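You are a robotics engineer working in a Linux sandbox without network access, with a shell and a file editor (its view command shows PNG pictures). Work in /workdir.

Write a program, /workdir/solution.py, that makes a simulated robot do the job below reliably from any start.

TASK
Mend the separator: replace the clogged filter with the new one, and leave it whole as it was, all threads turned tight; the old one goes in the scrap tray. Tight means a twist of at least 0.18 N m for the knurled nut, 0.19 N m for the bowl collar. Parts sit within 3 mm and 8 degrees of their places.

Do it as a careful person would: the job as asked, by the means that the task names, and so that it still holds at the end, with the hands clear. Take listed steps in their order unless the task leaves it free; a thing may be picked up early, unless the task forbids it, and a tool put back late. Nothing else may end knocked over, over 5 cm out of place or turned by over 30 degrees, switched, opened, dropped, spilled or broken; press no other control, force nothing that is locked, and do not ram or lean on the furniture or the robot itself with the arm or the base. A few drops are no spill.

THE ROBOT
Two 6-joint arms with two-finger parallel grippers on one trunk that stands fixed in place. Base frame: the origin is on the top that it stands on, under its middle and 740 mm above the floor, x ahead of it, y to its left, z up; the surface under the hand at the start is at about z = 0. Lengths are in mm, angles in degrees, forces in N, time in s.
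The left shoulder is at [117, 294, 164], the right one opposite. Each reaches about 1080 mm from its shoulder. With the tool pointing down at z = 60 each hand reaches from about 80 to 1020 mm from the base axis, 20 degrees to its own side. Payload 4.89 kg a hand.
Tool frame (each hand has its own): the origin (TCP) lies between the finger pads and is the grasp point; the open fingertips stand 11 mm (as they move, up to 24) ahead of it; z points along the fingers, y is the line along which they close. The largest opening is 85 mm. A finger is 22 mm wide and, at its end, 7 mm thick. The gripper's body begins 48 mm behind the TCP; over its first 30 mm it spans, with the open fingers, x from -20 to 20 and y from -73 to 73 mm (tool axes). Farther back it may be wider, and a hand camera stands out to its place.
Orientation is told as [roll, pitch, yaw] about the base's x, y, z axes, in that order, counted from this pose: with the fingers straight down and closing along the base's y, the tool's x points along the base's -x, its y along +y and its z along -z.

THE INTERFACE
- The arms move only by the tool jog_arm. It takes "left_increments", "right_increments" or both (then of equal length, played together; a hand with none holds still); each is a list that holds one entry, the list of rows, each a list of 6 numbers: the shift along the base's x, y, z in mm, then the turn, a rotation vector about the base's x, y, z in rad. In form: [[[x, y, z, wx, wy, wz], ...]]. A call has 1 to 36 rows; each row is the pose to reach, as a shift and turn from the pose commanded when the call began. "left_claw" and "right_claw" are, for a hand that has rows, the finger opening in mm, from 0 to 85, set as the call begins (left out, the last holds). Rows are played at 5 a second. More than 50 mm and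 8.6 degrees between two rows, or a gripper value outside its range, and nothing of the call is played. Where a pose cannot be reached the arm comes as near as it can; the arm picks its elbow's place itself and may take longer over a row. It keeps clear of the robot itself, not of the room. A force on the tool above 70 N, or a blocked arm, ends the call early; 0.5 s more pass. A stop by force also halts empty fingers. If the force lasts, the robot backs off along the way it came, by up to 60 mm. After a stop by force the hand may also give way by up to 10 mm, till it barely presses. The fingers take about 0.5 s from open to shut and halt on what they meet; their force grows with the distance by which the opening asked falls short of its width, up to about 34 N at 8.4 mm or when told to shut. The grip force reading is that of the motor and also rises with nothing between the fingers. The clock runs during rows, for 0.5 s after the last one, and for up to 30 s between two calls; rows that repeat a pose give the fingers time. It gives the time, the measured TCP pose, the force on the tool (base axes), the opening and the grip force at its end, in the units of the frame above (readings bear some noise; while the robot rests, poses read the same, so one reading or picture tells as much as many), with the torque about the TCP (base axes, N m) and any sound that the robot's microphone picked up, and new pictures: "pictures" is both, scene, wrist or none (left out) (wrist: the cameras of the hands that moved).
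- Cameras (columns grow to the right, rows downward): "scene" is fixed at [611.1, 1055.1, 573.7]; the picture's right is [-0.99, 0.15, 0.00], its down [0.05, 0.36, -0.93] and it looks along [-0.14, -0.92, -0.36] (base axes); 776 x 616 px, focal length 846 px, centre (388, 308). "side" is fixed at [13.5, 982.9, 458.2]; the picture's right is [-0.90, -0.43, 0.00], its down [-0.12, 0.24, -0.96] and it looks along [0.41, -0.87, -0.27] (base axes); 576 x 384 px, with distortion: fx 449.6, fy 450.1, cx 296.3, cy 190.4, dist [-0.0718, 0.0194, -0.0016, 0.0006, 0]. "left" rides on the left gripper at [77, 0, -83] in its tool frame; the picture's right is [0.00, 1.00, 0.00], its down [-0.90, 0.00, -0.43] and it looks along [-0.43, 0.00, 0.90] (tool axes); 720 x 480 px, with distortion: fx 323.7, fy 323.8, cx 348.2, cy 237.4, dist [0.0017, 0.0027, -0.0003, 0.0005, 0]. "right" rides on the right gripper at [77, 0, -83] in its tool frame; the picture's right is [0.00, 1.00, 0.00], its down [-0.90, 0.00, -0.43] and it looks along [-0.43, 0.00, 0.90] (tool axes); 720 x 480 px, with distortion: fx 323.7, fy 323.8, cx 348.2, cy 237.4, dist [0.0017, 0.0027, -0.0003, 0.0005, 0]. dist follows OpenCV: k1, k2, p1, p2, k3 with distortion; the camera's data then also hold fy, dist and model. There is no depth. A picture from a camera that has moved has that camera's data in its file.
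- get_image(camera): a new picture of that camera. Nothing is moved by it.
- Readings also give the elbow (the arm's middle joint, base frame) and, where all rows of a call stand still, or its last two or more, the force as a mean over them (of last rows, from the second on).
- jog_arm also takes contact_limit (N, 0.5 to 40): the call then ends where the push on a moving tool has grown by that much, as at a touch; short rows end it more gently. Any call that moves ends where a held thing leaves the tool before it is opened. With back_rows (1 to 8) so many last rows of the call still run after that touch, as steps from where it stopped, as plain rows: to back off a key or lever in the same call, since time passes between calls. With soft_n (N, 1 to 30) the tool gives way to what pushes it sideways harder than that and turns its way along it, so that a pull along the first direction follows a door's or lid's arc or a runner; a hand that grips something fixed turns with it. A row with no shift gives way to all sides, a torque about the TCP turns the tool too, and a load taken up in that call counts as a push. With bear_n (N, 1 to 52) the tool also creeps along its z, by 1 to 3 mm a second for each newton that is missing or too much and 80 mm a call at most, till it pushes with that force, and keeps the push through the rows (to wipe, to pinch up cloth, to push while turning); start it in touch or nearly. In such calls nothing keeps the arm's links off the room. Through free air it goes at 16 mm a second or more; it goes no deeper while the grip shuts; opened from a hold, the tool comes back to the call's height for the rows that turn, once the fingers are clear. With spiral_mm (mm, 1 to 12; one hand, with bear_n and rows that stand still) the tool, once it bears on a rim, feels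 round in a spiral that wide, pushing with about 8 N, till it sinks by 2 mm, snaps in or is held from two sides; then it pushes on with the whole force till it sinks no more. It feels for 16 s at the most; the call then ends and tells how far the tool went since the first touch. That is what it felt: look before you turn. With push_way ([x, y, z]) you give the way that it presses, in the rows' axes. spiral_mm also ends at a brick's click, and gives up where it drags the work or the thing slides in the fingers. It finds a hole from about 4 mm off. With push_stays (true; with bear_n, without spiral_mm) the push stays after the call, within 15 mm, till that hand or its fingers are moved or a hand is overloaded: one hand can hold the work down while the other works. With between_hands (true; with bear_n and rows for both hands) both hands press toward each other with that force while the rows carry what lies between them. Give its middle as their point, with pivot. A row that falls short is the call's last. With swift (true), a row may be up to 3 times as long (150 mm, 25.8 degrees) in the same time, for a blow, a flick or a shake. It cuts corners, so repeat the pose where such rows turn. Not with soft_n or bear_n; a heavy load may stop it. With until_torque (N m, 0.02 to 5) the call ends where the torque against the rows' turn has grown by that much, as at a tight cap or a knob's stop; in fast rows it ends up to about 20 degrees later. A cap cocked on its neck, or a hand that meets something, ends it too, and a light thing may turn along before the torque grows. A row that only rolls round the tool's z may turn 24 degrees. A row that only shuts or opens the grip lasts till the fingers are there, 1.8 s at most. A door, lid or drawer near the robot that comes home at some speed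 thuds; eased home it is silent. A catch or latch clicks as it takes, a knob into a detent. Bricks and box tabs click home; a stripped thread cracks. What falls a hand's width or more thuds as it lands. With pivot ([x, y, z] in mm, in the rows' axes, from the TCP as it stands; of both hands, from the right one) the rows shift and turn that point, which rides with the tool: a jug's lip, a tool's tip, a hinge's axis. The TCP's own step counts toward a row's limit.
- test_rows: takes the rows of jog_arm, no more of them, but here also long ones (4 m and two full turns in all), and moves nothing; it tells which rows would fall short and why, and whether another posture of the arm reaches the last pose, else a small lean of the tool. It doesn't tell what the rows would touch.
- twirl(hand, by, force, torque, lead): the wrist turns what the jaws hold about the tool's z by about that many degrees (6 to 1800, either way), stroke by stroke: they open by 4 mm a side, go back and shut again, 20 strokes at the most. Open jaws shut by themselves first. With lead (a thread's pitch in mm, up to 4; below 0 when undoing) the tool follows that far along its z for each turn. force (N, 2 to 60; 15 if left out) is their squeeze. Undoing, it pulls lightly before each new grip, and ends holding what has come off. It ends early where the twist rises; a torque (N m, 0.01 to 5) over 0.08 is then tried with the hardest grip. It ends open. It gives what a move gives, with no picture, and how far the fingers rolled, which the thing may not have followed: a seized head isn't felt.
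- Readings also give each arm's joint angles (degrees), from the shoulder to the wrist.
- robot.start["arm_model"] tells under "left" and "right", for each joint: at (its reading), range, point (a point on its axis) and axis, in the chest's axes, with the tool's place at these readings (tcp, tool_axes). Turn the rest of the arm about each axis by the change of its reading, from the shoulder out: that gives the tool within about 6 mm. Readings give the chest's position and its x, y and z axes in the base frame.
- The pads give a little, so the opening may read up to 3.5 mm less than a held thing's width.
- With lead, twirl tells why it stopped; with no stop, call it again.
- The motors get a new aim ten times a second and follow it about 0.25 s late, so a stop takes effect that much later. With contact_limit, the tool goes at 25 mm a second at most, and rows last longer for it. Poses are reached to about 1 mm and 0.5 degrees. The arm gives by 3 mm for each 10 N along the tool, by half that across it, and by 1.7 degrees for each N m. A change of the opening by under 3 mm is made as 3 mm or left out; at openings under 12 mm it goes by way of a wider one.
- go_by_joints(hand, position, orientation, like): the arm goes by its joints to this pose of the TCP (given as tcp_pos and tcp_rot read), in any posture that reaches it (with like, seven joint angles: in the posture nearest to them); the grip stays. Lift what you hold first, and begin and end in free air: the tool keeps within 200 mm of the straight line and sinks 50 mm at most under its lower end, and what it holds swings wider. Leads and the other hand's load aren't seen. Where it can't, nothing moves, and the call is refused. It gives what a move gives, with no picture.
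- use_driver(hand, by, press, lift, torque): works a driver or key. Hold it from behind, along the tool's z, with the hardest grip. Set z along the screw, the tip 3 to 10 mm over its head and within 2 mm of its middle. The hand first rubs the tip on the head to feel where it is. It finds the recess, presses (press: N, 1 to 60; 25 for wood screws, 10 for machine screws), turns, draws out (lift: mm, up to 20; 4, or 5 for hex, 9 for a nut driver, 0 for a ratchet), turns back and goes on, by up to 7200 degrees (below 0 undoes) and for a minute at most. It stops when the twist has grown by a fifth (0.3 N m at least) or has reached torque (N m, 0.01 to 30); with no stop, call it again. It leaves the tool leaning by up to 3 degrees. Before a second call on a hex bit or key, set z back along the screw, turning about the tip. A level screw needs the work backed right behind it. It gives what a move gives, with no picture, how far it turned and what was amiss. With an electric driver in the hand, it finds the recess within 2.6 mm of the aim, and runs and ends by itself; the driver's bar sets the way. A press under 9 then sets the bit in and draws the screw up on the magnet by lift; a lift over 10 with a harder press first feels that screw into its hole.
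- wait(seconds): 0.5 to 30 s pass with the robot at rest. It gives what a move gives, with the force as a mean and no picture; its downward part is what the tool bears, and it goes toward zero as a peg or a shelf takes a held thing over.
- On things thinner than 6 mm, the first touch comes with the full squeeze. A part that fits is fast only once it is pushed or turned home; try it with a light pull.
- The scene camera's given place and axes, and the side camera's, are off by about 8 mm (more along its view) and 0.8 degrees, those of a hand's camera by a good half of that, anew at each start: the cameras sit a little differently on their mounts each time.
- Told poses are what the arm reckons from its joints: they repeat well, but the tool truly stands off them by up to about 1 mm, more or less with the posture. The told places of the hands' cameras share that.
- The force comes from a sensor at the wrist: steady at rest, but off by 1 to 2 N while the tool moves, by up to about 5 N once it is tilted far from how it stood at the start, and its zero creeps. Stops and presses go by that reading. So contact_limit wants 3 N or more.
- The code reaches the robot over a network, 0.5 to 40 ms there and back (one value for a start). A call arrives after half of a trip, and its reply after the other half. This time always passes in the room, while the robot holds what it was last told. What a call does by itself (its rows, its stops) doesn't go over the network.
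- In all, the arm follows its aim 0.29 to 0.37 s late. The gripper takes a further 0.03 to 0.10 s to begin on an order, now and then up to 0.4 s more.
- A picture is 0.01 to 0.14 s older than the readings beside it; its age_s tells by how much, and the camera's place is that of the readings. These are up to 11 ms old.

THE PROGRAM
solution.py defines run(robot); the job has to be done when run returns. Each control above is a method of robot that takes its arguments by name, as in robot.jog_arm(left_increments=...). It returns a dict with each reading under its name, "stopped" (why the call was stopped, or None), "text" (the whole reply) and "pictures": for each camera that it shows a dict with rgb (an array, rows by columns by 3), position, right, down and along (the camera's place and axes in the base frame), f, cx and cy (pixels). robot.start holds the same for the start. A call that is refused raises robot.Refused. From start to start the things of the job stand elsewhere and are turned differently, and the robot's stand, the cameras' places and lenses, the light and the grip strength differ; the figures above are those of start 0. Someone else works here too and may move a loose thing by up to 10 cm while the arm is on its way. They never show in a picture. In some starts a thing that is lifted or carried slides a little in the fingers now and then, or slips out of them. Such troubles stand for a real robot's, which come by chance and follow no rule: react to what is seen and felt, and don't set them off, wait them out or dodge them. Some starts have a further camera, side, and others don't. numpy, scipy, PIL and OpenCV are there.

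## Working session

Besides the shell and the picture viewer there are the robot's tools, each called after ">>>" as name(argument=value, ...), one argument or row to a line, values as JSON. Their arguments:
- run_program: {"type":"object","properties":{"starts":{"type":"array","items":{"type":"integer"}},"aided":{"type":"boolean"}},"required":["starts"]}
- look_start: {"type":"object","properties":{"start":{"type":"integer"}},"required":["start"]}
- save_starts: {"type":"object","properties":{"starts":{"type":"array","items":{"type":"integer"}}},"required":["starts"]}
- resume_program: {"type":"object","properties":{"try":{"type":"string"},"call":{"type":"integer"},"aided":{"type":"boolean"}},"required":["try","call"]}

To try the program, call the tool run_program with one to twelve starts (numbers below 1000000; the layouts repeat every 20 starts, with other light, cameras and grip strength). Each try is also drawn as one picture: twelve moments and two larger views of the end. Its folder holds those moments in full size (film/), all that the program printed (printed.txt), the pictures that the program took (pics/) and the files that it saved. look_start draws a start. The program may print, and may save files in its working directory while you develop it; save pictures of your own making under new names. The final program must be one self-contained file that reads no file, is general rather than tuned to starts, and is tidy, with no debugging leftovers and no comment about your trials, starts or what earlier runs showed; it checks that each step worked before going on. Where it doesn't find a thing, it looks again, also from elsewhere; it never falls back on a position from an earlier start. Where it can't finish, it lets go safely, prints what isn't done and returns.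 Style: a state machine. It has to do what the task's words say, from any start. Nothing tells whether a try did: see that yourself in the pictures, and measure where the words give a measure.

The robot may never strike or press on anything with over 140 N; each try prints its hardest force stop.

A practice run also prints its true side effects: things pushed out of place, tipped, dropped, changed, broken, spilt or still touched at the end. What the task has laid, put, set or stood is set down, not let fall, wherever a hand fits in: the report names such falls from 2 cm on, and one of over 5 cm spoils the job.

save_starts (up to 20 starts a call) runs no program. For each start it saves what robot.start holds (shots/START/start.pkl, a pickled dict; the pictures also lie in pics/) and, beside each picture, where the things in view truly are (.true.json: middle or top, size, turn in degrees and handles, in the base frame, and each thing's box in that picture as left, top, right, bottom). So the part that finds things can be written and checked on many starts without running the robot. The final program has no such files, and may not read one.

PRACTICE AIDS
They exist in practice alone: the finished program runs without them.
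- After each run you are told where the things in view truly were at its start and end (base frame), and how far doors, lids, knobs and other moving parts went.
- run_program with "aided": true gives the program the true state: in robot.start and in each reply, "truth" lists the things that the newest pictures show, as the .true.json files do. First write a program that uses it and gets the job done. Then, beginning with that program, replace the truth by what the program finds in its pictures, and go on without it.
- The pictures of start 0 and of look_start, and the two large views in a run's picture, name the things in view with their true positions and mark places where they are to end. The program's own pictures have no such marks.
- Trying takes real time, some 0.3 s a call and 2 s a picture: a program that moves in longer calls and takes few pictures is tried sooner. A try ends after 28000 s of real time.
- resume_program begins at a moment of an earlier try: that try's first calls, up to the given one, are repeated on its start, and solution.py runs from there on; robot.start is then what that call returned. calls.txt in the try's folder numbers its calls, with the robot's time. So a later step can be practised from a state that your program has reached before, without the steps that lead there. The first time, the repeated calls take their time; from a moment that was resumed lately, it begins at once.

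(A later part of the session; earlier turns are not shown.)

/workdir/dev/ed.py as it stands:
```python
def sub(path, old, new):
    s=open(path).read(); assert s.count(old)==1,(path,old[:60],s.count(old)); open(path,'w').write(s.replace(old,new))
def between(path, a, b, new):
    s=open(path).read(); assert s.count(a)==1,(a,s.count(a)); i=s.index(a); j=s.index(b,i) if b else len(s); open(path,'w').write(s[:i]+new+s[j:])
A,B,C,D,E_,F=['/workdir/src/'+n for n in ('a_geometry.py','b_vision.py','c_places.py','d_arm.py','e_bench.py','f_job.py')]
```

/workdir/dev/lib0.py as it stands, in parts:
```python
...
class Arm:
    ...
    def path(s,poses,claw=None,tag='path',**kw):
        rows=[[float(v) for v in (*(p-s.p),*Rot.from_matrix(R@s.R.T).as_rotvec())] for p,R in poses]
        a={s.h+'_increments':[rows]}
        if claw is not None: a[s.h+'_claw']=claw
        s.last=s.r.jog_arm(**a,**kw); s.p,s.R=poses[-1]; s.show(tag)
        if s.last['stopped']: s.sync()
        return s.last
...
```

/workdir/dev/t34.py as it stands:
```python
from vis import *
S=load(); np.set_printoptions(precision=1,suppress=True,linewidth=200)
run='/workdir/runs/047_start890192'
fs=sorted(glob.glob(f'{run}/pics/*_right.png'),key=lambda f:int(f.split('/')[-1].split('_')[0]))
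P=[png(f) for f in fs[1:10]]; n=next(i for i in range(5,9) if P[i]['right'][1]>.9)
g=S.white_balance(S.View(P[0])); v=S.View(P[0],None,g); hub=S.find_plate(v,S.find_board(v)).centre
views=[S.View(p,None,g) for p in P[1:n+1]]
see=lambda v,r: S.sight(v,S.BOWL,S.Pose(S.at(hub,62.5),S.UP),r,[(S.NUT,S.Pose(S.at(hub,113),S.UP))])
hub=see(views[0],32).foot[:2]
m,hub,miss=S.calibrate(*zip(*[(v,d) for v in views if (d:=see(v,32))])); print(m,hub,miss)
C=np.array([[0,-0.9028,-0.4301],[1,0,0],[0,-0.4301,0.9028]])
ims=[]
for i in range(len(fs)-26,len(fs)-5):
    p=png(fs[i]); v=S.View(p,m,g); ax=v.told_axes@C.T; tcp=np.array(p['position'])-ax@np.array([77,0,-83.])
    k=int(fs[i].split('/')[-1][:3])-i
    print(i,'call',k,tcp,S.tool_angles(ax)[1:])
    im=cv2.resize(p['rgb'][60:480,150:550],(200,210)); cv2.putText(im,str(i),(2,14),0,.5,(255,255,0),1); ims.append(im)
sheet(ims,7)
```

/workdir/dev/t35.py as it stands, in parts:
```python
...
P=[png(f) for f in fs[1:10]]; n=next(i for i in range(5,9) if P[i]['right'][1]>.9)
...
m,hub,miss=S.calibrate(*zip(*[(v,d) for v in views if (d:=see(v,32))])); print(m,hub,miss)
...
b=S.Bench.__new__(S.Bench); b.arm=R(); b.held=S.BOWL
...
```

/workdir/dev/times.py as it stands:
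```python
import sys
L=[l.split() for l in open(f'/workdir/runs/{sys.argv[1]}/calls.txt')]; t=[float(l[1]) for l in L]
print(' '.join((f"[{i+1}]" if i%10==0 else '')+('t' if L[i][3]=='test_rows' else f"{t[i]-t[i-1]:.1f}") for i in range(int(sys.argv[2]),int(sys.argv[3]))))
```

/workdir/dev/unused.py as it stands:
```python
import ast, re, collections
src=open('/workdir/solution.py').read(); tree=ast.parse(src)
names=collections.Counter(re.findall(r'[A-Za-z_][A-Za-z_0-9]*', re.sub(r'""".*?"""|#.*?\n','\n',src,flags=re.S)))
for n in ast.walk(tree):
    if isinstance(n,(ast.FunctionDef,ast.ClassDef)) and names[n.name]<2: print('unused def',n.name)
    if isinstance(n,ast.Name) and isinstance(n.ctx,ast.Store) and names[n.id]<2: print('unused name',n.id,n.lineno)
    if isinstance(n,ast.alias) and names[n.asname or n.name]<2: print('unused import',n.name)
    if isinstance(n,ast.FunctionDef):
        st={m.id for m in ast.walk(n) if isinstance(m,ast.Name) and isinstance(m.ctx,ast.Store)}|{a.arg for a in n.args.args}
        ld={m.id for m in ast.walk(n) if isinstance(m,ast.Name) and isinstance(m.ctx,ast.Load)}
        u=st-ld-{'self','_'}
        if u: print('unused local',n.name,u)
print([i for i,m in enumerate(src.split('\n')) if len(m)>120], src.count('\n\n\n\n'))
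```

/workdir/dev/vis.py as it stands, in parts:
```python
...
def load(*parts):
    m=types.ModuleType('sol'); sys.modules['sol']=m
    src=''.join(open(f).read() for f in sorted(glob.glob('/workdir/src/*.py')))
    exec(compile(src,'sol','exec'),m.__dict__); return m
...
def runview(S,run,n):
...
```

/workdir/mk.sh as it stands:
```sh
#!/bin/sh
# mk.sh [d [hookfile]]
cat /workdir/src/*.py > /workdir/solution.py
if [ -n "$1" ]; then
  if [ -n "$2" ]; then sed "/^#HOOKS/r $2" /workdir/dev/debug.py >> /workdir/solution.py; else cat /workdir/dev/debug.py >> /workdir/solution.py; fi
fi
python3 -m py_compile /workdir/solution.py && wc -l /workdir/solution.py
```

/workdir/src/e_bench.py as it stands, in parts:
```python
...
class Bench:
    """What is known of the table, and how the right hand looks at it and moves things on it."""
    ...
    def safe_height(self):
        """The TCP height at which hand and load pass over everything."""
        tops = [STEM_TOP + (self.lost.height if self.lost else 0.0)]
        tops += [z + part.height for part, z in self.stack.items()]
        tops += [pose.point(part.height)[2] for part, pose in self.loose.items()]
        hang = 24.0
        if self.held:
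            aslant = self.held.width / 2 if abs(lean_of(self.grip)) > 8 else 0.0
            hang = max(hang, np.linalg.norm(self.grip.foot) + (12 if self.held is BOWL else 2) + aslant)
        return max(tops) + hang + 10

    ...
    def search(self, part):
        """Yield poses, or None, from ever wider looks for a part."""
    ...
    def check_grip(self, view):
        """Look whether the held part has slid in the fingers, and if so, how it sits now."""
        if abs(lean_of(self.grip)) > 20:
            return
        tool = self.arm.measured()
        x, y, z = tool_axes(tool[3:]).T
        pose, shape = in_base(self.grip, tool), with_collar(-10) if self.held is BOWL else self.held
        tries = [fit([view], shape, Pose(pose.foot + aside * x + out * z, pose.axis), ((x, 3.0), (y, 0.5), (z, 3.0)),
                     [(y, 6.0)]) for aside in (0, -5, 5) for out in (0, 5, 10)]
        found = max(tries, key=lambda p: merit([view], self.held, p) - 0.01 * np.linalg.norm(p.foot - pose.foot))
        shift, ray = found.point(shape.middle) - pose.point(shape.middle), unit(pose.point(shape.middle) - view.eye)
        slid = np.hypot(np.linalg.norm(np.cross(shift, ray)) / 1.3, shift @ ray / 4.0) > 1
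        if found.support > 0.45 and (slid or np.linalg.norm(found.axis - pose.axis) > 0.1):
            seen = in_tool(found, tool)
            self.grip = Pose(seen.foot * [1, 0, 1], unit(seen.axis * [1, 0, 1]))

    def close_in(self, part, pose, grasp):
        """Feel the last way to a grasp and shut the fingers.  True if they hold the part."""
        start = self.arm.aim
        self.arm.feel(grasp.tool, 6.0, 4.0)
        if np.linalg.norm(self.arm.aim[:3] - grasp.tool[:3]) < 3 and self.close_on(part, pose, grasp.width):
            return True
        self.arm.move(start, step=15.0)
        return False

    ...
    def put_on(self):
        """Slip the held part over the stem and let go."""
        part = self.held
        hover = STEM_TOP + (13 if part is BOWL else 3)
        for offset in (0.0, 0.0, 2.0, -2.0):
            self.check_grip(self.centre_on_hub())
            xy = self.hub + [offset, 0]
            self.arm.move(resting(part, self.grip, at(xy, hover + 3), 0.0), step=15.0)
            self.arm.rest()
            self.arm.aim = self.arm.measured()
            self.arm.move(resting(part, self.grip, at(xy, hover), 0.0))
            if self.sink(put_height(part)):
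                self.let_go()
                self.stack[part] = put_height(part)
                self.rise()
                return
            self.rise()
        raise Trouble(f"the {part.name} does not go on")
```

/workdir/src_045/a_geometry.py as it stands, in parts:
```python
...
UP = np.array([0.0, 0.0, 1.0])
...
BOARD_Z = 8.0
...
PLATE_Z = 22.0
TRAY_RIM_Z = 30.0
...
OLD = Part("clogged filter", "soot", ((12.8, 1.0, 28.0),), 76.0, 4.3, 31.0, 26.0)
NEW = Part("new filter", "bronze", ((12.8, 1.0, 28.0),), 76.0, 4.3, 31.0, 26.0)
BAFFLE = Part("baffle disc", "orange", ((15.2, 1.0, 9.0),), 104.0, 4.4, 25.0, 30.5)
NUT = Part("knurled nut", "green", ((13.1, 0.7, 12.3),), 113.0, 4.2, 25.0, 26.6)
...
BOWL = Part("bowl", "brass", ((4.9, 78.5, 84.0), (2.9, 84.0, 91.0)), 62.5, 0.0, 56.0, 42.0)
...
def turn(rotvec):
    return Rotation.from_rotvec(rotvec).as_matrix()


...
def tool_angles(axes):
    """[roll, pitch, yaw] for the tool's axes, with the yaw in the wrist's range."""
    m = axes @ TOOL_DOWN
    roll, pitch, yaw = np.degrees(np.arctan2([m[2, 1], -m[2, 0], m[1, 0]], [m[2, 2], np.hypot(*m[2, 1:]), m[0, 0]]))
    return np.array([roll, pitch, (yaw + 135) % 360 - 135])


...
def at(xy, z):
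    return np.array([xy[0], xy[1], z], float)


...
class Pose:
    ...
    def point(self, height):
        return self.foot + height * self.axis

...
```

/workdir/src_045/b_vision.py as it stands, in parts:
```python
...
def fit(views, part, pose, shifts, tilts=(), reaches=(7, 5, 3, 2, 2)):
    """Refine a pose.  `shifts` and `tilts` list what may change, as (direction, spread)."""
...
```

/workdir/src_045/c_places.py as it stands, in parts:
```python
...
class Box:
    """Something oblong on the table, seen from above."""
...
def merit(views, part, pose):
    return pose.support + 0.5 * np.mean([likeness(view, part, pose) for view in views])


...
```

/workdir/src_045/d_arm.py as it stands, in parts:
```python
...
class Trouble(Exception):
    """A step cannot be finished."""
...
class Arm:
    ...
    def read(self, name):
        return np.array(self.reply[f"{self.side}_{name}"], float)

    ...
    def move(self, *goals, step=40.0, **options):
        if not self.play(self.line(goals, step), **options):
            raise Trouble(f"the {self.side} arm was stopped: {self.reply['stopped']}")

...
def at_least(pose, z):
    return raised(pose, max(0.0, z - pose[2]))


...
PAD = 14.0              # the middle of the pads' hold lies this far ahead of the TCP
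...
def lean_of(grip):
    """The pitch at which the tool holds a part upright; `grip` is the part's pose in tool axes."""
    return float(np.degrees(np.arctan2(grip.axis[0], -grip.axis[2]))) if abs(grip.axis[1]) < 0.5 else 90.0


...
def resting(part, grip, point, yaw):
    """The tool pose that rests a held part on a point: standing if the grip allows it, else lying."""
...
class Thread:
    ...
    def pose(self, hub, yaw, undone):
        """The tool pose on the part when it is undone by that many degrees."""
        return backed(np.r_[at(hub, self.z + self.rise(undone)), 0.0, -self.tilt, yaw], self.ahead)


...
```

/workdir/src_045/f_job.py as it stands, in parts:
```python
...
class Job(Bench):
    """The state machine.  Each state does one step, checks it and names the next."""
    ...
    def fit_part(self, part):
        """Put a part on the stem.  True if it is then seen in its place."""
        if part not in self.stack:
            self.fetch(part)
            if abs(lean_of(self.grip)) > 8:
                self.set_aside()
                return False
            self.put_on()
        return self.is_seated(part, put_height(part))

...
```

View /workdir/v.png

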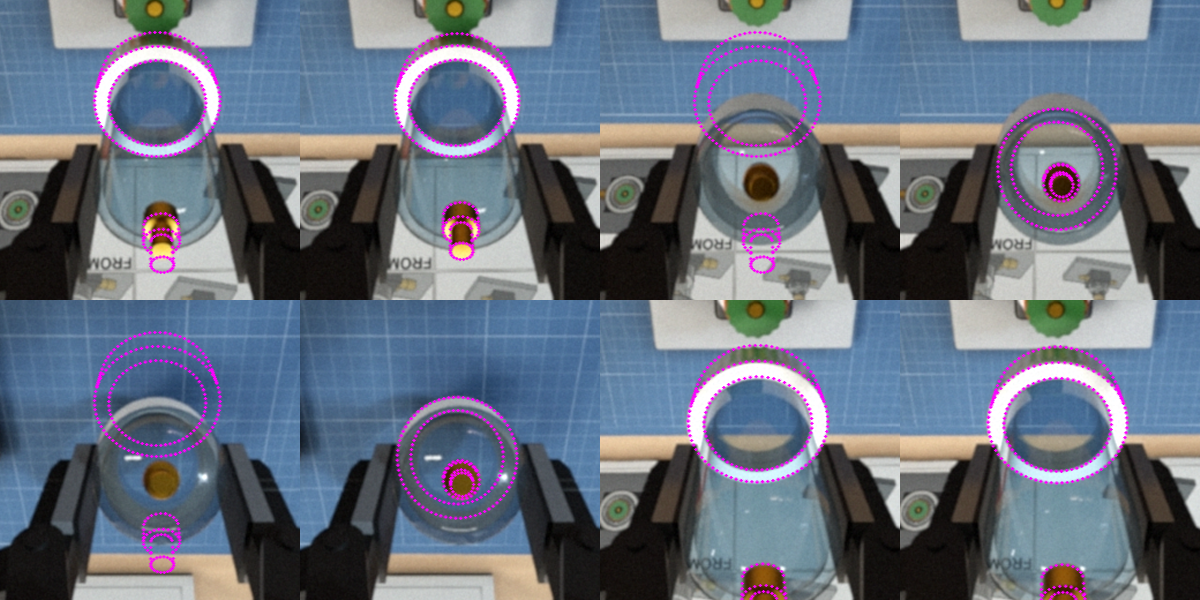

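```bash
cd /workdir && python3 - <<'E'
import sys; sys.path.insert(0,'dev')
from ed import *
sub(E_,"(12 if self.held is BOWL else 2)","(24 if self.held is BOWL else 2)")
between(E_,'''        tries = [fit([view], shape, Pose(pose.foot + aside * x''','''        found = max(tries, key=lambda p: merit([view], self.held''','''        pads, tries = tool[:3] + PAD * z, []
        for swing, aside, out in product((0, -28, 28), (0, -5, 5), np.arange(0, min(21, self.held.height + 2), 5)):
            swung = turn(np.radians(swing) * y)
            seed = Pose(pads + swung @ (pose.foot + aside * x + out * z - pads), swung @ pose.axis)
            tries.append(fit([view], shape, seed, ((x, 3.0), (y, 0.5), (z, 3.0)), [(y, 6.0)]))
''')
sub(E_,'''        found = max(tries, key=lambda p: merit([view], self.held, p) - 0.01 * np.linalg.norm(p.foot - pose.foot))
''','''        found = max(tries, key=lambda p: merit([view], self.held, p) - 0.3 * np.linalg.norm(p.axis - pose.axis)
                    - 0.01 * np.linalg.norm(p.point(shape.middle) - pose.point(shape.middle)))
''')
sub(E_,'''    def close_in(self, part, pose, grasp):''','''    def holds_well(self):
        """Whether the held part is upright and deep enough in the fingers to be fitted."""
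        return abs(lean_of(self.grip)) <= 8 and self.grip.foot[2] < self.held.grip + 13

    def close_in(self, part, pose, grasp):''')
sub(E_,'''            xy = self.hub + [offset, 0]
            self.arm.move(resting(part, self.grip, at(xy, hover + 3), 0.0), step=15.0)
''','''            if not self.holds_well():
                raise Trouble(f"the {part.name} has shifted in the fingers")
            xy, clear = self.hub + [offset, 0], at_least(self.arm.aim, self.safe_height())
            self.arm.move(clear, resting(part, self.grip, at(xy, hover + 3), 0.0), step=15.0)
''')
sub(F,"            if abs(lean_of(self.grip)) > 8:\n","            if not self.holds_well():\n")
E
cat > dev/t36.py <<'E'
from vis import *
import re
from multiprocessing import Pool
S=load(); np.set_printoptions(precision=1,suppress=True,linewidth=200)
class R: pass
def one(run):
    out=[]; b=S.Bench.__new__(S.Bench); b.arm=R(); b.held=None
    for l in open(f'/workdir/runs/{run}/log.txt'):
        if m:=re.search(r'close_in \((.*?) P.*-> True w\S+ P\(\[(.*?)\] t\S+ ax\[(.*?)\]',l):
            b.held=next(p for p in (S.OLD,S.NEW,S.BAFFLE,S.NUT,S.BOWL) if p.name==m[1])
            a=np.array(m[3].split(),float)/57.3; b.grip=S.Pose(np.array(m[2].split(),float),np.r_[a,-np.sqrt(1-a@a)])
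        if '== remove_nut' in l: b.held=S.NUT; b.grip=S.Pose(np.array([0,0,139.5-113]),-S.UP)
        if m:=re.search(r'^\d+/(\d+) +check_grip.*\[(.*)\]',l):
            v=runview(S,run,int(m[1])); tool=np.r_[v.tcp,S.tool_angles(v.tool_axes)]; b.arm.measured=lambda:tool
            b.check_grip(v); old=np.array(m[2].split(),float)
            out.append((np.linalg.norm(old-b.grip.foot),f"{run} {m[1]} {b.held.name} old {old} new {b.grip.foot} lean {S.lean_of(b.grip):.1f}"))
    return out
if __name__=='__main__':
    res=sum(Pool(8).map(one,[r.split('/')[-2] for b in sys.argv[1:] for r in sorted(glob.glob(f'/workdir/runs/{b}_start*/log.txt'))]),[])
    print(len(res)); [print(t) for d,t in res if d>0.8]
E
cd dev && python3 t35.py | cut -c1-70 && python3 t36.py 041 044; cd ..; ./mk.sh; python3 dev/unused.py
```

```text
[-2.7 -0.4 -0.6  0.  -0.   0. ] [390.3  -5. ] [0.1 0.3 0.3 0.5 0.3 0.6
79 program [-0.9 -0.  76.3] 0.6 0.53s | wide [(array([-1. , -0.1, 76.4
80 program [-28.2  -0.   71.2] 28.3 0.51s | wide [(array([-36.3,  -0. 
84 program [-28.2  -0.   71.2] 28.3 0.00s | wide [(array([-30.1,  -0. 
91 program [ 0.  0. 56.] -0.0 0.52s | wide [(array([-0.7, -0.1, 56.3])
57
044_start66 30 clogged filter old [ 0.1 -0.  33.8] new [ 0.7 -0.  31.5] lean 0.0
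1683 /workdir/solution.py
[] 0
```

```bash
cd /workdir/dev && python3 - <<'E'
s=open('t34.py').read()
exec(s[:s.index('C=np.array')]+"open('/tmp/mg.txt','w').write(repr((m.tolist(),g.tolist())))\n")
E
cd /workdir && cat > dev/hook47.py <<E
_init = Job.__init__
def _start_late(b, robot):
    _init(b, robot)
    m, g = $(cat /tmp/mg.txt)
    b.mount, b.gains = np.array(m), np.array(g)
    b.plate = Box(np.array([389.3, -5.]), 0.0, (110., 150.), PLATE_Z)
    b.board = Box(np.array([390., -5.]), 0.0, (280., 580.), BOARD_Z)
    b.tray = Box(np.array([450., -225.]), 90.0, (100., 90.), TRAY_RIM_Z)
    b.stack = {p: p.seat for p in (NEW, BAFFLE, NUT)}; b.loose = {OLD: Pose(at(b.tray.centre, 12), UP)}
    b.held = BOWL; b.grip = Pose(np.array([0, 0, 56.]), -UP); b.arm.holding = True; b.step = "fit_bowl"
    print(b.arm.aim, b.arm.opening)
Job.__init__ = _start_late
E
./mk.sh d dev/hook47.py; ls runs/047_start890192/pics/*_right.png | sed -n 80p; sed -n 1,470p runs/047_start890192/calls.txt | grep -c test_rows; python3 dev/times.py 047_start890192 398 470
```

```text
[-2.7 -0.4 -0.6  0.  -0.   0. ] [390.3  -5. ] [0.1 0.3 0.3 0.5 0.3 0.6 0.9]
1770 /workdir/solution.py
runs/047_start890192/pics/489_right.png
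54
4.3 1.4 [401]4.6 1.5 4.2 1.5 4.5 1.4 4.3 1.4 1.3 1.2 [411]1.3 1.2 1.3 1.2 1.4 1.3 1.2 1.3 3.0 1.2 [421]3.3 1.2 t 1.8 1.3 t 3.2 1.3 t 3.6 [431]1.3 5.1 1.4 1.3 3.8 1.3 1.6 1.3 1.0 2.1 [441]1.0 1.1 1.3 1.1 1.0 1.3 1.1 1.1 1.3 1.2 [451]1.0 1.3 1.2 1.0 2.1 2.2 1.6 1.2 1.1 2.1 [461]1.1 1.0 1.2 1.1 1.1 1.2 1.2 1.0 1.4 1.0
```

>>> resume_program(
  try="047_start890192",
  call=435,
)

```text
start 890192: the program ran to its end; ended at 1133 s after 142 calls; force stops 0; side effects: none; picture: runs/048_start890192/film.png
truly, at the start (base frame, mm): vane ring middle [390.0, -5.0, 72.0], turned -90.0 degrees; new filter middle [267.0, -151.0, 22.0], turned 170.0 degrees; baffle disc middle [390.0, -5.0, 108.0], turned -86.0 degrees; separator bowl middle [390.0, -5.0, 108.0], turned -90.0 degrees; knurled nut middle [390.0, -5.0, 119.0], turned -90.0 degrees; bowl collar middle [390.0, -5.0, 62.0], turned -90.0 degrees; clogged filter middle [390.0, -5.0, 90.0], turned -90.0 degrees; trap scrap top [450.0, -225.0, 12.0], turned -90.0 degrees; scrap tray middle [450.0, -225.0, 19.0], turned -90.0 degrees; separator leaflet middle [655.0, -20.0, 133.0], turned -89.0 degrees; separator head middle [390.0, -5.0, 68.0], turned -90.0 degrees; work board middle [390.0, -5.0, 4.0], turned -90.0 degrees
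truly, at the end (base frame, mm): vane ring middle [390.0, -5.0, 72.0], turned -91.0 degrees; new filter middle [390.0, -5.0, 90.0], turned 168.0 degrees; baffle disc middle [389.0, -5.0, 108.0], turned -85.0 degrees; separator bowl middle [389.0, -5.0, 107.0], turned -89.0 degrees; knurled nut middle [390.0, -6.0, 119.0], turned -155.0 degrees; bowl collar middle [390.0, -6.0, 61.0], turned -56.0 degrees; clogged filter middle [450.0, -226.0, 26.0], turned -90.0 degrees; trap scrap top [450.0, -225.0, 12.0], turned -90.0 degrees; separator head middle [390.0, -6.0, 68.0], turned -90.0 degrees; work board middle [390.0, -5.0, 4.0], turned -90.0 degrees; separator leaflet middle [655.0, -20.0, 133.0], turned -89.0 degrees; scrap tray middle [450.0, -225.0, 19.0], turned -90.0 degrees
[429.9  -4.7 207.    0.1  -0.2  -0.2] 42.0
In fit_bowl: the bowl has shifted in the fingers
The bowl collar is tight at 0.60 N m.
The separator is mended and the clogged filter is in the scrap tray.
```

```bash
cd /workdir && cut -c1-150 $(ls -d runs/04*_start890192 | tail -1)/log.txt; ./mk.sh
```

```text
0/0 == fit_bowl 869.2
2/1    centre_on_hub () -> view [389.3  -5. ]
2/1    check_grip (view) -> None [-0.7 -0.  75.7]
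2/1    TROUBLE the bowl has shifted in the fingers
2/1 == back_off 871.5
8/3    check_grip (view) -> None [-0.7 -0.  75.7]
10/3    ! 884.8 touch [392.7, 160.2, 84.0] [0.2, -0.4, 0.2] 42.0
13/4    lower ([392. 160.   8.] 0.00) -> True 
15/4 == fit_bowl 892.7
21/6    examine (bowl [392.6 160.2  92.9]) -> P([391.7 159.4   8. ] t0.0 ax[0. 0.] s0.65 c0) 
26/7    close_in (bowl P([392.3 160.1   8. ] t0.0 ax[0. 0.] s0.78 c0) G([392.3 160.1  64.    0.   -0.    0. ] c0)) -> True w42.0 P([ 0.2 -0.  56.3] t1
29/8    centre_on_hub () -> view [389.2  -5.1]
29/8    check_grip (view) -> None [ 0.2 -0.  56.3]
34/8    ! 936.9 touch [389.8, -5.1, 124.7] [0.1, -0.2, -1.6] 42.0
35/8    ! 938.6 touch [389.7, -5.0, 118.9] [-0.2, -0.5, 0.8] 42.0
35/8    sink (62.50) -> True 62.6
41/10    on_stem (bowl) -> P([389.4  -5.3  63. ] t0.0 ax[0. 0.] s0.71 c0) 
41/10 == tighten_collar 950.6
43/11    centre_on_hub () -> view [389.6  -5.1]
67/11    idle_twist (bowl collar) -> ([  0.  12.  24.  36.  48.  60.  72.  84.  96. 108. 120.] (0.22 0.13 0.03 -0.15 -0.25 -0.37 -0.44 -0.45 -0.46 -0.
126/11    screw_down (bowl collar) -> 0.60 (-2.40 0.00)n20 14:0.19 6:0.22 0:0.17 112:-0.40 104:-0.38 97:-0.39 92:-0.41 89:-0.45 86:-0.26 84:-0.40 82:-
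132/13    on_stem (bowl) -> P([389.9  -5.5  62.2] t0.0 ax[0. 0.] s0.69 c0) 
132/13 == inspect 1117.0
141/16    examine (clogged filter [ 450.  -225.    26.5]) -> P([ 449.9 -226.4   12. ] t0.0 ax[0. 0.] s0.93 c0) 
1683 /workdir/solution.py
```

```bash
cd /workdir && ./mk.sh && rm -rf src_049 && cp -r src src_049 && grep -n -i -E "open\(|truth|debug|trial|pickle|_log|TODO" solution.py; awk 'length>120' solution.py | wc -l
```

```text
1683 /workdir/solution.py
0
```

>>> run_program(
  starts=[85,86,87,88,89,90,91,92,93,94],
)

```text
start 85: the program ran to its end; ended at 945 s after 449 calls; force stops 0; side effects: none; picture: runs/049_start85/film.png
truly, at the start (base frame, mm): vane ring middle [390.0, 45.0, 72.0], turned -90.0 degrees; new filter middle [297.0, -14.0, 22.0], turned 140.0 degrees; baffle disc middle [390.0, 45.0, 108.0], turned -86.0 degrees; separator bowl middle [390.0, 45.0, 108.0], turned -90.0 degrees; knurled nut middle [390.0, 45.0, 119.0], turned -90.0 degrees; bowl collar middle [390.0, 45.0, 62.0], turned -90.0 degrees; clogged filter middle [390.0, 45.0, 90.0], turned -90.0 degrees; trap scrap top [450.0, -175.0, 12.0], turned -90.0 degrees; separator leaflet middle [649.0, 56.0, 133.0], turned -89.0 degrees; scrap tray middle [450.0, -175.0, 19.0], turned -90.0 degrees; separator head middle [390.0, 45.0, 68.0], turned -90.0 degrees; work board middle [390.0, 45.0, 4.0], turned -90.0 degrees
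truly, at the end (base frame, mm): vane ring middle [388.0, 45.0, 72.0], turned -91.0 degrees; new filter middle [388.0, 45.0, 90.0], turned 137.0 degrees; baffle disc middle [389.0, 45.0, 108.0], turned -44.0 degrees; separator bowl middle [388.0, 46.0, 107.0], turned -89.0 degrees; knurled nut middle [388.0, 45.0, 119.0], turned 67.0 degrees; bowl collar middle [388.0, 45.0, 61.0], turned -17.0 degrees; clogged filter middle [449.0, -173.0, 26.0], turned -90.0 degrees; trap scrap top [450.0, -173.0, 12.0], turned -90.0 degrees; separator head middle [388.0, 45.0, 68.0], turned -90.0 degrees; work board middle [390.0, 46.0, 4.0], turned -90.0 degrees; separator leaflet middle [649.0, 56.0, 133.0], turned -89.0 degrees; scrap tray middle [450.0, -173.0, 19.0], turned -90.0 degrees
The knurled nut is tight at 0.38 N m.
The bowl collar is tight at 0.89 N m.
The separator is mended and the clogged filter is in the scrap tray.

start 86: the program ran to its end; ended at 934 s after 459 calls; force stops 0; side effects: none; picture: runs/049_start86/film.png
truly, at the start (base frame, mm): vane ring middle [390.0, -5.0, 72.0], turned -90.0 degrees; new filter middle [330.0, -136.0, 22.0], turned 45.0 degrees; baffle disc middle [390.0, -5.0, 108.0], turned -86.0 degrees; separator bowl middle [390.0, -5.0, 108.0], turned -90.0 degrees; knurled nut middle [390.0, -5.0, 119.0], turned -90.0 degrees; bowl collar middle [390.0, -5.0, 62.0], turned -90.0 degrees; clogged filter middle [390.0, -5.0, 90.0], turned -90.0 degrees; trap scrap top [450.0, -225.0, 12.0], turned -90.0 degrees; separator leaflet middle [655.0, -3.0, 133.0], turned -91.0 degrees; scrap tray middle [450.0, -225.0, 19.0], turned -90.0 degrees; separator head middle [390.0, -5.0, 68.0], turned -90.0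 degrees; work board middle [390.0, -5.0, 4.0], turned -90.0 degrees
truly, at the end (base frame, mm): vane ring middle [389.0, -6.0, 72.0], turned -91.0 degrees; new filter middle [389.0, -6.0, 90.0], turned 42.0 degrees; baffle disc middle [389.0, -6.0, 108.0], turned -87.0 degrees; separator bowl middle [388.0, -6.0, 107.0], turned -89.0 degrees; knurled nut middle [389.0, -6.0, 119.0], turned -12.0 degrees; bowl collar middle [389.0, -6.0, 61.0], turned -14.0 degrees; clogged filter middle [449.0, -223.0, 26.0], turned -85.0 degrees; trap scrap top [450.0, -224.0, 12.0], turned -90.0 degrees; separator head middle [389.0, -6.0, 68.0], turned -90.0 degrees; work board middle [390.0, -4.0, 4.0], turned -90.0 degrees; separator leaflet middle [655.0, -3.0, 133.0], turned -91.0 degrees; scrap tray middle [450.0, -224.0, 19.0], turned -90.0 degrees
The knurled nut is tight at 0.34 N m.
The bowl collar is tight at 0.47 N m.
The separator is mended and the clogged filter is in the scrap tray.

start 87: the program ran to its end; ended at 968 s after 467 calls; force stops 0; side effects: none; picture: runs/049_start87/film.png
truly, at the start (base frame, mm): vane ring middle [290.0, 45.0, 72.0], turned -90.0 degrees; new filter middle [192.0, 33.0, 22.0], turned 151.0 degrees; baffle disc middle [290.0, 45.0, 108.0], turned -86.0 degrees; separator bowl middle [290.0, 45.0, 108.0], turned -90.0 degrees; knurled nut middle [290.0, 45.0, 119.0], turned -90.0 degrees; bowl collar middle [290.0, 45.0, 62.0], turned -90.0 degrees; clogged filter middle [290.0, 45.0, 90.0], turned -90.0 degrees; trap scrap top [350.0, -175.0, 12.0], turned -90.0 degrees; separator leaflet middle [556.0, 58.0, 133.0], turned -91.0 degrees; scrap tray middle [350.0, -175.0, 19.0], turned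 -90.0 degrees; separator head middle [290.0, 45.0, 68.0], turned -90.0 degrees; work board middle [290.0, 45.0, 4.0], turned -90.0 degrees
truly, at the end (base frame, mm): vane ring middle [289.0, 45.0, 72.0], turned -92.0 degrees; new filter middle [289.0, 45.0, 90.0], turned 147.0 degrees; baffle disc middle [289.0, 45.0, 108.0], turned -91.0 degrees; separator bowl middle [289.0, 45.0, 107.0], turned -90.0 degrees; knurled nut middle [289.0, 45.0, 119.0], turned 1.0 degrees; bowl collar middle [289.0, 45.0, 61.0], turned -7.0 degrees; clogged filter middle [349.0, -173.0, 26.0], turned -90.0 degrees; trap scrap top [350.0, -174.0, 12.0], turned -90.0 degrees; separator head middle [289.0, 45.0, 68.0], turned -90.0 degrees; work board middle [290.0, 46.0, 4.0], turned -90.0 degrees; separator leaflet middle [556.0, 58.0, 133.0], turned -91.0 degrees; scrap tray middle [350.0, -174.0, 19.0], turned -90.0 degrees
The knurled nut is tight at 0.37 N m.
The bowl collar is tight at 0.64 N m.
The separator is mended and the clogged filter is in the scrap tray.

start 88: the program ran to its end; ended at 926 s after 466 calls; force stops 0; side effects: none; picture: runs/049_start88/film.png
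truly, at the start (base frame, mm): vane ring middle [390.0, 95.0, 72.0], turned -90.0 degrees; new filter middle [252.0, -84.0, 22.0], turned 27.0 degrees; baffle disc middle [390.0, 95.0, 108.0], turned -86.0 degrees; separator bowl middle [390.0, 95.0, 108.0], turned -90.0 degrees; knurled nut middle [390.0, 95.0, 119.0], turned -90.0 degrees; bowl collar middle [390.0, 95.0, 62.0], turned -90.0 degrees; clogged filter middle [390.0, 95.0, 90.0], turned -90.0 degrees; trap scrap top [393.0, -76.0, 12.0], turned -164.0 degrees; separator leaflet middle [648.0, 107.0, 133.0], turned -90.0 degrees; scrap tray middle [393.0, -76.0, 19.0], turned -164.0 degrees; separator head middle [390.0, 95.0, 68.0], turned -90.0 degrees; work board middle [390.0, 95.0, 4.0], turned -90.0 degrees
truly, at the end (base frame, mm): vane ring middle [390.0, 94.0, 72.0], turned -92.0 degrees; new filter middle [389.0, 95.0, 90.0], turned 24.0 degrees; baffle disc middle [390.0, 95.0, 108.0], turned -88.0 degrees; separator bowl middle [389.0, 94.0, 107.0], turned -90.0 degrees; knurled nut middle [389.0, 94.0, 119.0], turned -10.0 degrees; bowl collar middle [389.0, 94.0, 61.0], turned -19.0 degrees; clogged filter middle [393.0, -75.0, 26.0], turned -90.0 degrees; trap scrap top [393.0, -76.0, 12.0], turned -164.0 degrees; separator head middle [389.0, 94.0, 68.0], turned -90.0 degrees; work board middle [390.0, 95.0, 4.0], turned -90.0 degrees; separator leaflet middle [648.0, 107.0, 133.0], turned -90.0 degrees; scrap tray middle [393.0, -76.0, 19.0], turned -164.0 degrees
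The knurled nut is tight at 0.32 N m.
The bowl collar is tight at 0.38 N m.
The separator is mended and the clogged filter is in the scrap tray.

start 89: the program ran to its end; ended at 952 s after 468 calls; force stops 0; side effects: none; picture: runs/049_start89/film.png
truly, at the start (base frame, mm): vane ring middle [340.0, 45.0, 72.0], turned -90.0 degrees; new filter middle [285.0, -128.0, 22.0], turned -127.0 degrees; baffle disc middle [340.0, 45.0, 108.0], turned -86.0 degrees; separator bowl middle [340.0, 45.0, 108.0], turned -90.0 degrees; knurled nut middle [340.0, 45.0, 119.0], turned -90.0 degrees; bowl collar middle [340.0, 45.0, 62.0], turned -90.0 degrees; clogged filter middle [340.0, 45.0, 90.0], turned -90.0 degrees; trap scrap top [400.0, -175.0, 12.0], turned -90.0 degrees; scrap tray middle [400.0, -175.0, 19.0], turned -90.0 degrees; separator leaflet middle [602.0, 61.0, 133.0], turned -89.0 degrees; separator head middle [340.0, 45.0, 68.0], turned -90.0 degrees; work board middle [340.0, 45.0, 4.0], turned -90.0 degrees
truly, at the end (base frame, mm): vane ring middle [339.0, 46.0, 72.0], turned -91.0 degrees; new filter middle [339.0, 45.0, 90.0], turned -129.0 degrees; baffle disc middle [339.0, 46.0, 108.0], turned -88.0 degrees; separator bowl middle [339.0, 46.0, 107.0], turned -91.0 degrees; knurled nut middle [339.0, 45.0, 119.0], turned 6.0 degrees; bowl collar middle [339.0, 45.0, 61.0], turned -13.0 degrees; clogged filter middle [400.0, -174.0, 26.0], turned -90.0 degrees; trap scrap top [400.0, -174.0, 12.0], turned -90.0 degrees; separator head middle [339.0, 45.0, 68.0], turned -90.0 degrees; work board middle [340.0, 46.0, 4.0], turned -90.0 degrees; separator leaflet middle [602.0, 61.0, 133.0], turned -89.0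 degrees; scrap tray middle [400.0, -174.0, 19.0], turned -90.0 degrees
The knurled nut is tight at 0.33 N m.
The bowl collar is tight at 0.47 N m.
The separator is mended and the clogged filter is in the scrap tray.

start 90: the program ran to its end; ended at 1004 s after 495 calls; force stops 0; side effects: none; picture: runs/049_start90/film.png
truly, at the start (base frame, mm): vane ring middle [390.0, 95.0, 72.0], turned -90.0 degrees; new filter middle [235.0, -36.0, 17.0], turned -73.0 degrees; baffle disc middle [390.0, 95.0, 108.0], turned -85.0 degrees; separator bowl middle [390.0, 95.0, 108.0], turned -90.0 degrees; knurled nut middle [390.0, 95.0, 119.0], turned -90.0 degrees; bowl collar middle [390.0, 95.0, 62.0], turned -90.0 degrees; clogged filter middle [390.0, 95.0, 90.0], turned -90.0 degrees; trap scrap top [401.0, -56.0, 12.0], turned 169.0 degrees; separator leaflet middle [648.0, 58.0, 133.0], turned -91.0 degrees; scrap tray middle [401.0, -56.0, 19.0], turned 169.0 degrees; separator head middle [390.0, 95.0, 68.0], turned -90.0 degrees; work board middle [390.0, 95.0, 4.0], turned -90.0 degrees
truly, at the end (base frame, mm): vane ring middle [390.0, 94.0, 72.0], turned -92.0 degrees; new filter middle [390.0, 95.0, 90.0], turned -77.0 degrees; baffle disc middle [389.0, 94.0, 108.0], turned -35.0 degrees; separator bowl middle [389.0, 95.0, 107.0], turned -91.0 degrees; knurled nut middle [390.0, 94.0, 119.0], turned -12.0 degrees; bowl collar middle [390.0, 94.0, 61.0], turned -22.0 degrees; clogged filter middle [400.0, -55.0, 26.0], turned -90.0 degrees; trap scrap top [401.0, -56.0, 12.0], turned 169.0 degrees; separator head middle [390.0, 94.0, 68.0], turned -90.0 degrees; work board middle [390.0, 95.0, 4.0], turned -90.0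 degrees; scrap tray middle [401.0, -56.0, 19.0], turned 169.0 degrees; separator leaflet middle [648.0, 58.0, 133.0], turned -91.0 degrees
The knurled nut is tight at 0.38 N m.
The bowl collar is tight at 0.80 N m.
The separator is mended and the clogged filter is in the scrap tray.

start 91: the program ran to its end; ended at 924 s after 455 calls; force stops 0; side effects: none; picture: runs/049_start91/film.png
truly, at the start (base frame, mm): vane ring middle [390.0, -5.0, 72.0], turned -90.0 degrees; new filter middle [262.0, -165.0, 22.0], turned 124.0 degrees; baffle disc middle [390.0, -5.0, 108.0], turned -86.0 degrees; separator bowl middle [390.0, -5.0, 108.0], turned -90.0 degrees; knurled nut middle [390.0, -5.0, 119.0], turned -90.0 degrees; bowl collar middle [390.0, -5.0, 62.0], turned -90.0 degrees; clogged filter middle [390.0, -5.0, 90.0], turned -90.0 degrees; trap scrap top [349.0, -173.0, 12.0], turned -8.0 degrees; separator leaflet middle [643.0, 4.0, 133.0], turned -90.0 degrees; scrap tray middle [349.0, -173.0, 19.0], turned -8.0 degrees
truly, at the end (base frame, mm): vane ring middle [390.0, -5.0, 72.0], turned -92.0 degrees; new filter middle [390.0, -5.0, 90.0], turned 121.0 degrees; baffle disc middle [390.0, -5.0, 108.0], turned -88.0 degrees; separator bowl middle [390.0, -5.0, 107.0], turned -90.0 degrees; knurled nut middle [390.0, -6.0, 119.0], turned -14.0 degrees; bowl collar middle [390.0, -6.0, 61.0], turned -15.0 degrees; clogged filter middle [349.0, -173.0, 26.0], turned -90.0 degrees; trap scrap top [350.0, -173.0, 12.0], turned -8.0 degrees; separator head middle [390.0, -6.0, 68.0], turned -90.0 degrees; work board middle [391.0, -5.0, 4.0], turned -90.0 degrees; separator leaflet middle [643.0, 4.0, 133.0],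 turned -90.0 degrees; scrap tray middle [350.0, -173.0, 19.0], turned -8.0 degrees
The knurled nut is tight at 0.34 N m.
The bowl collar is tight at 0.44 N m.
The separator is mended and the clogged filter is in the scrap tray.

start 92: the program ran to its end; ended at 1029 s after 510 calls; force stops 0; side effects: none; picture: runs/049_start92/film.png
truly, at the start (base frame, mm): vane ring middle [390.0, -5.0, 72.0], turned -90.0 degrees; new filter middle [267.0, -151.0, 22.0], turned 170.0 degrees; baffle disc middle [390.0, -5.0, 108.0], turned -86.0 degrees; separator bowl middle [390.0, -5.0, 108.0], turned -90.0 degrees; knurled nut middle [390.0, -5.0, 119.0], turned -90.0 degrees; bowl collar middle [390.0, -5.0, 62.0], turned -90.0 degrees; clogged filter middle [390.0, -5.0, 90.0], turned -90.0 degrees; trap scrap top [450.0, -225.0, 12.0], turned -90.0 degrees; scrap tray middle [450.0, -225.0, 19.0], turned -90.0 degrees; separator leaflet middle [655.0, -20.0, 133.0], turned -89.0 degrees; separator head middle [390.0, -5.0, 68.0], turned -90.0 degrees; work board middle [390.0, -5.0, 4.0], turned -90.0 degrees
truly, at the end (base frame, mm): vane ring middle [390.0, -7.0, 72.0], turned -91.0 degrees; new filter middle [389.0, -7.0, 90.0], turned 168.0 degrees; baffle disc middle [390.0, -7.0, 108.0], turned -172.0 degrees; separator bowl middle [389.0, -6.0, 107.0], turned -90.0 degrees; knurled nut middle [390.0, -6.0, 119.0], turned -26.0 degrees; bowl collar middle [390.0, -6.0, 61.0], turned -22.0 degrees; clogged filter middle [450.0, -224.0, 26.0], turned -90.0 degrees; trap scrap top [451.0, -225.0, 12.0], turned -90.0 degrees; separator head middle [390.0, -6.0, 68.0], turned -90.0 degrees; work board middle [391.0, -5.0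, 4.0], turned -90.0 degrees; separator leaflet middle [655.0, -20.0, 133.0], turned -89.0 degrees; scrap tray middle [451.0, -225.0, 19.0], turned -90.0 degrees
In remove_baffle: the part has slipped from the fingers
In fit_baffle: the part has slipped from the fingers
The knurled nut is tight at 0.36 N m.
The bowl collar is tight at 0.66 N m.
The separator is mended and the clogged filter is in the scrap tray.

start 93: the program ran to its end; ended at 970 s after 458 calls; force stops 0; side effects: none; picture: runs/049_start93/film.png
truly, at the start (base frame, mm): vane ring middle [340.0, 95.0, 72.0], turned -90.0 degrees; new filter middle [239.0, -124.0, 22.0], turned 157.0 degrees; baffle disc middle [340.0, 95.0, 108.0], turned -86.0 degrees; separator bowl middle [340.0, 95.0, 108.0], turned -90.0 degrees; knurled nut middle [340.0, 95.0, 119.0], turned -90.0 degrees; bowl collar middle [340.0, 95.0, 62.0], turned -90.0 degrees; clogged filter middle [340.0, 95.0, 90.0], turned -90.0 degrees; trap scrap top [338.0, -85.0, 12.0], turned 102.0 degrees; separator leaflet middle [603.0, 64.0, 133.0], turned -92.0 degrees; scrap tray middle [338.0, -85.0, 19.0], turned 102.0 degrees; separator head middle [340.0, 95.0, 68.0], turned -90.0 degrees; work board middle [340.0, 95.0, 4.0], turned -90.0 degrees
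truly, at the end (base frame, mm): vane ring middle [338.0, 93.0, 72.0], turned -91.0 degrees; new filter middle [337.0, 93.0, 90.0], turned 156.0 degrees; baffle disc middle [337.0, 93.0, 108.0], turned -88.0 degrees; separator bowl middle [338.0, 93.0, 107.0], turned -90.0 degrees; knurled nut middle [338.0, 92.0, 119.0], turned 4.0 degrees; bowl collar middle [338.0, 92.0, 61.0], turned -7.0 degrees; clogged filter middle [338.0, -84.0, 26.0], turned -90.0 degrees; trap scrap top [339.0, -84.0, 12.0], turned 102.0 degrees; separator head middle [338.0, 92.0, 68.0], turned -90.0 degrees; work board middle [340.0, 96.0, 4.0], turned -90.0 degrees; separator leaflet middle [603.0, 64.0, 133.0], turned -92.0 degrees; scrap tray middle [339.0, -84.0, 19.0], turned 102.0 degrees
The knurled nut is tight at 0.39 N m.
The bowl collar is tight at 0.48 N m.
The separator is mended and the clogged filter is in the scrap tray.

start 94: the program ran to its end; ended at 1123 s after 561 calls; force stops 0; side effects: none; picture: runs/049_start94/film.png
truly, at the start (base frame, mm): vane ring middle [390.0, 45.0, 72.0], turned -90.0 degrees; new filter middle [304.0, 74.0, 22.0], turned -99.0 degrees; baffle disc middle [390.0, 45.0, 108.0], turned -86.0 degrees; separator bowl middle [390.0, 45.0, 108.0], turned -90.0 degrees; knurled nut middle [390.0, 45.0, 119.0], turned -90.0 degrees; bowl collar middle [390.0, 45.0, 62.0], turned -90.0 degrees; clogged filter middle [390.0, 45.0, 90.0], turned -90.0 degrees; trap scrap top [450.0, -175.0, 12.0], turned -90.0 degrees; scrap tray middle [450.0, -175.0, 19.0], turned -90.0 degrees; separator leaflet middle [653.0, 19.0, 133.0], turned -91.0 degrees; separator head middle [390.0, 45.0, 68.0], turned -90.0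 degrees; work board middle [390.0, 45.0, 4.0], turned -90.0 degrees
truly, at the end (base frame, mm): vane ring middle [389.0, 43.0, 72.0], turned -91.0 degrees; new filter middle [389.0, 44.0, 90.0], turned -102.0 degrees; baffle disc middle [389.0, 44.0, 108.0], turned 132.0 degrees; separator bowl middle [389.0, 44.0, 107.0], turned -89.0 degrees; knurled nut middle [389.0, 44.0, 119.0], turned -36.0 degrees; bowl collar middle [389.0, 44.0, 61.0], turned -17.0 degrees; clogged filter middle [450.0, -176.0, 26.0], turned -90.0 degrees; trap scrap top [450.0, -175.0, 12.0], turned -90.0 degrees; separator head middle [389.0, 44.0, 68.0], turned -90.0 degrees; work board middle [390.0, 45.0, 4.0], turned -90.0 degrees; separator leaflet middle [653.0, 19.0, 133.0], turned -91.0 degrees; scrap tray middle [450.0, -175.0, 19.0], turned -90.0 degrees
In remove_nut: the part has slipped from the fingers
In remove_baffle: the part has slipped from the fingers
In scrap_filter: the part has slipped from the fingers
In fit_baffle: the part has slipped from the fingers
The knurled nut is tight at 0.33 N m.
The bowl collar is tight at 0.70 N m.
The separator is mended and the clogged filter is in the scrap tray.
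```

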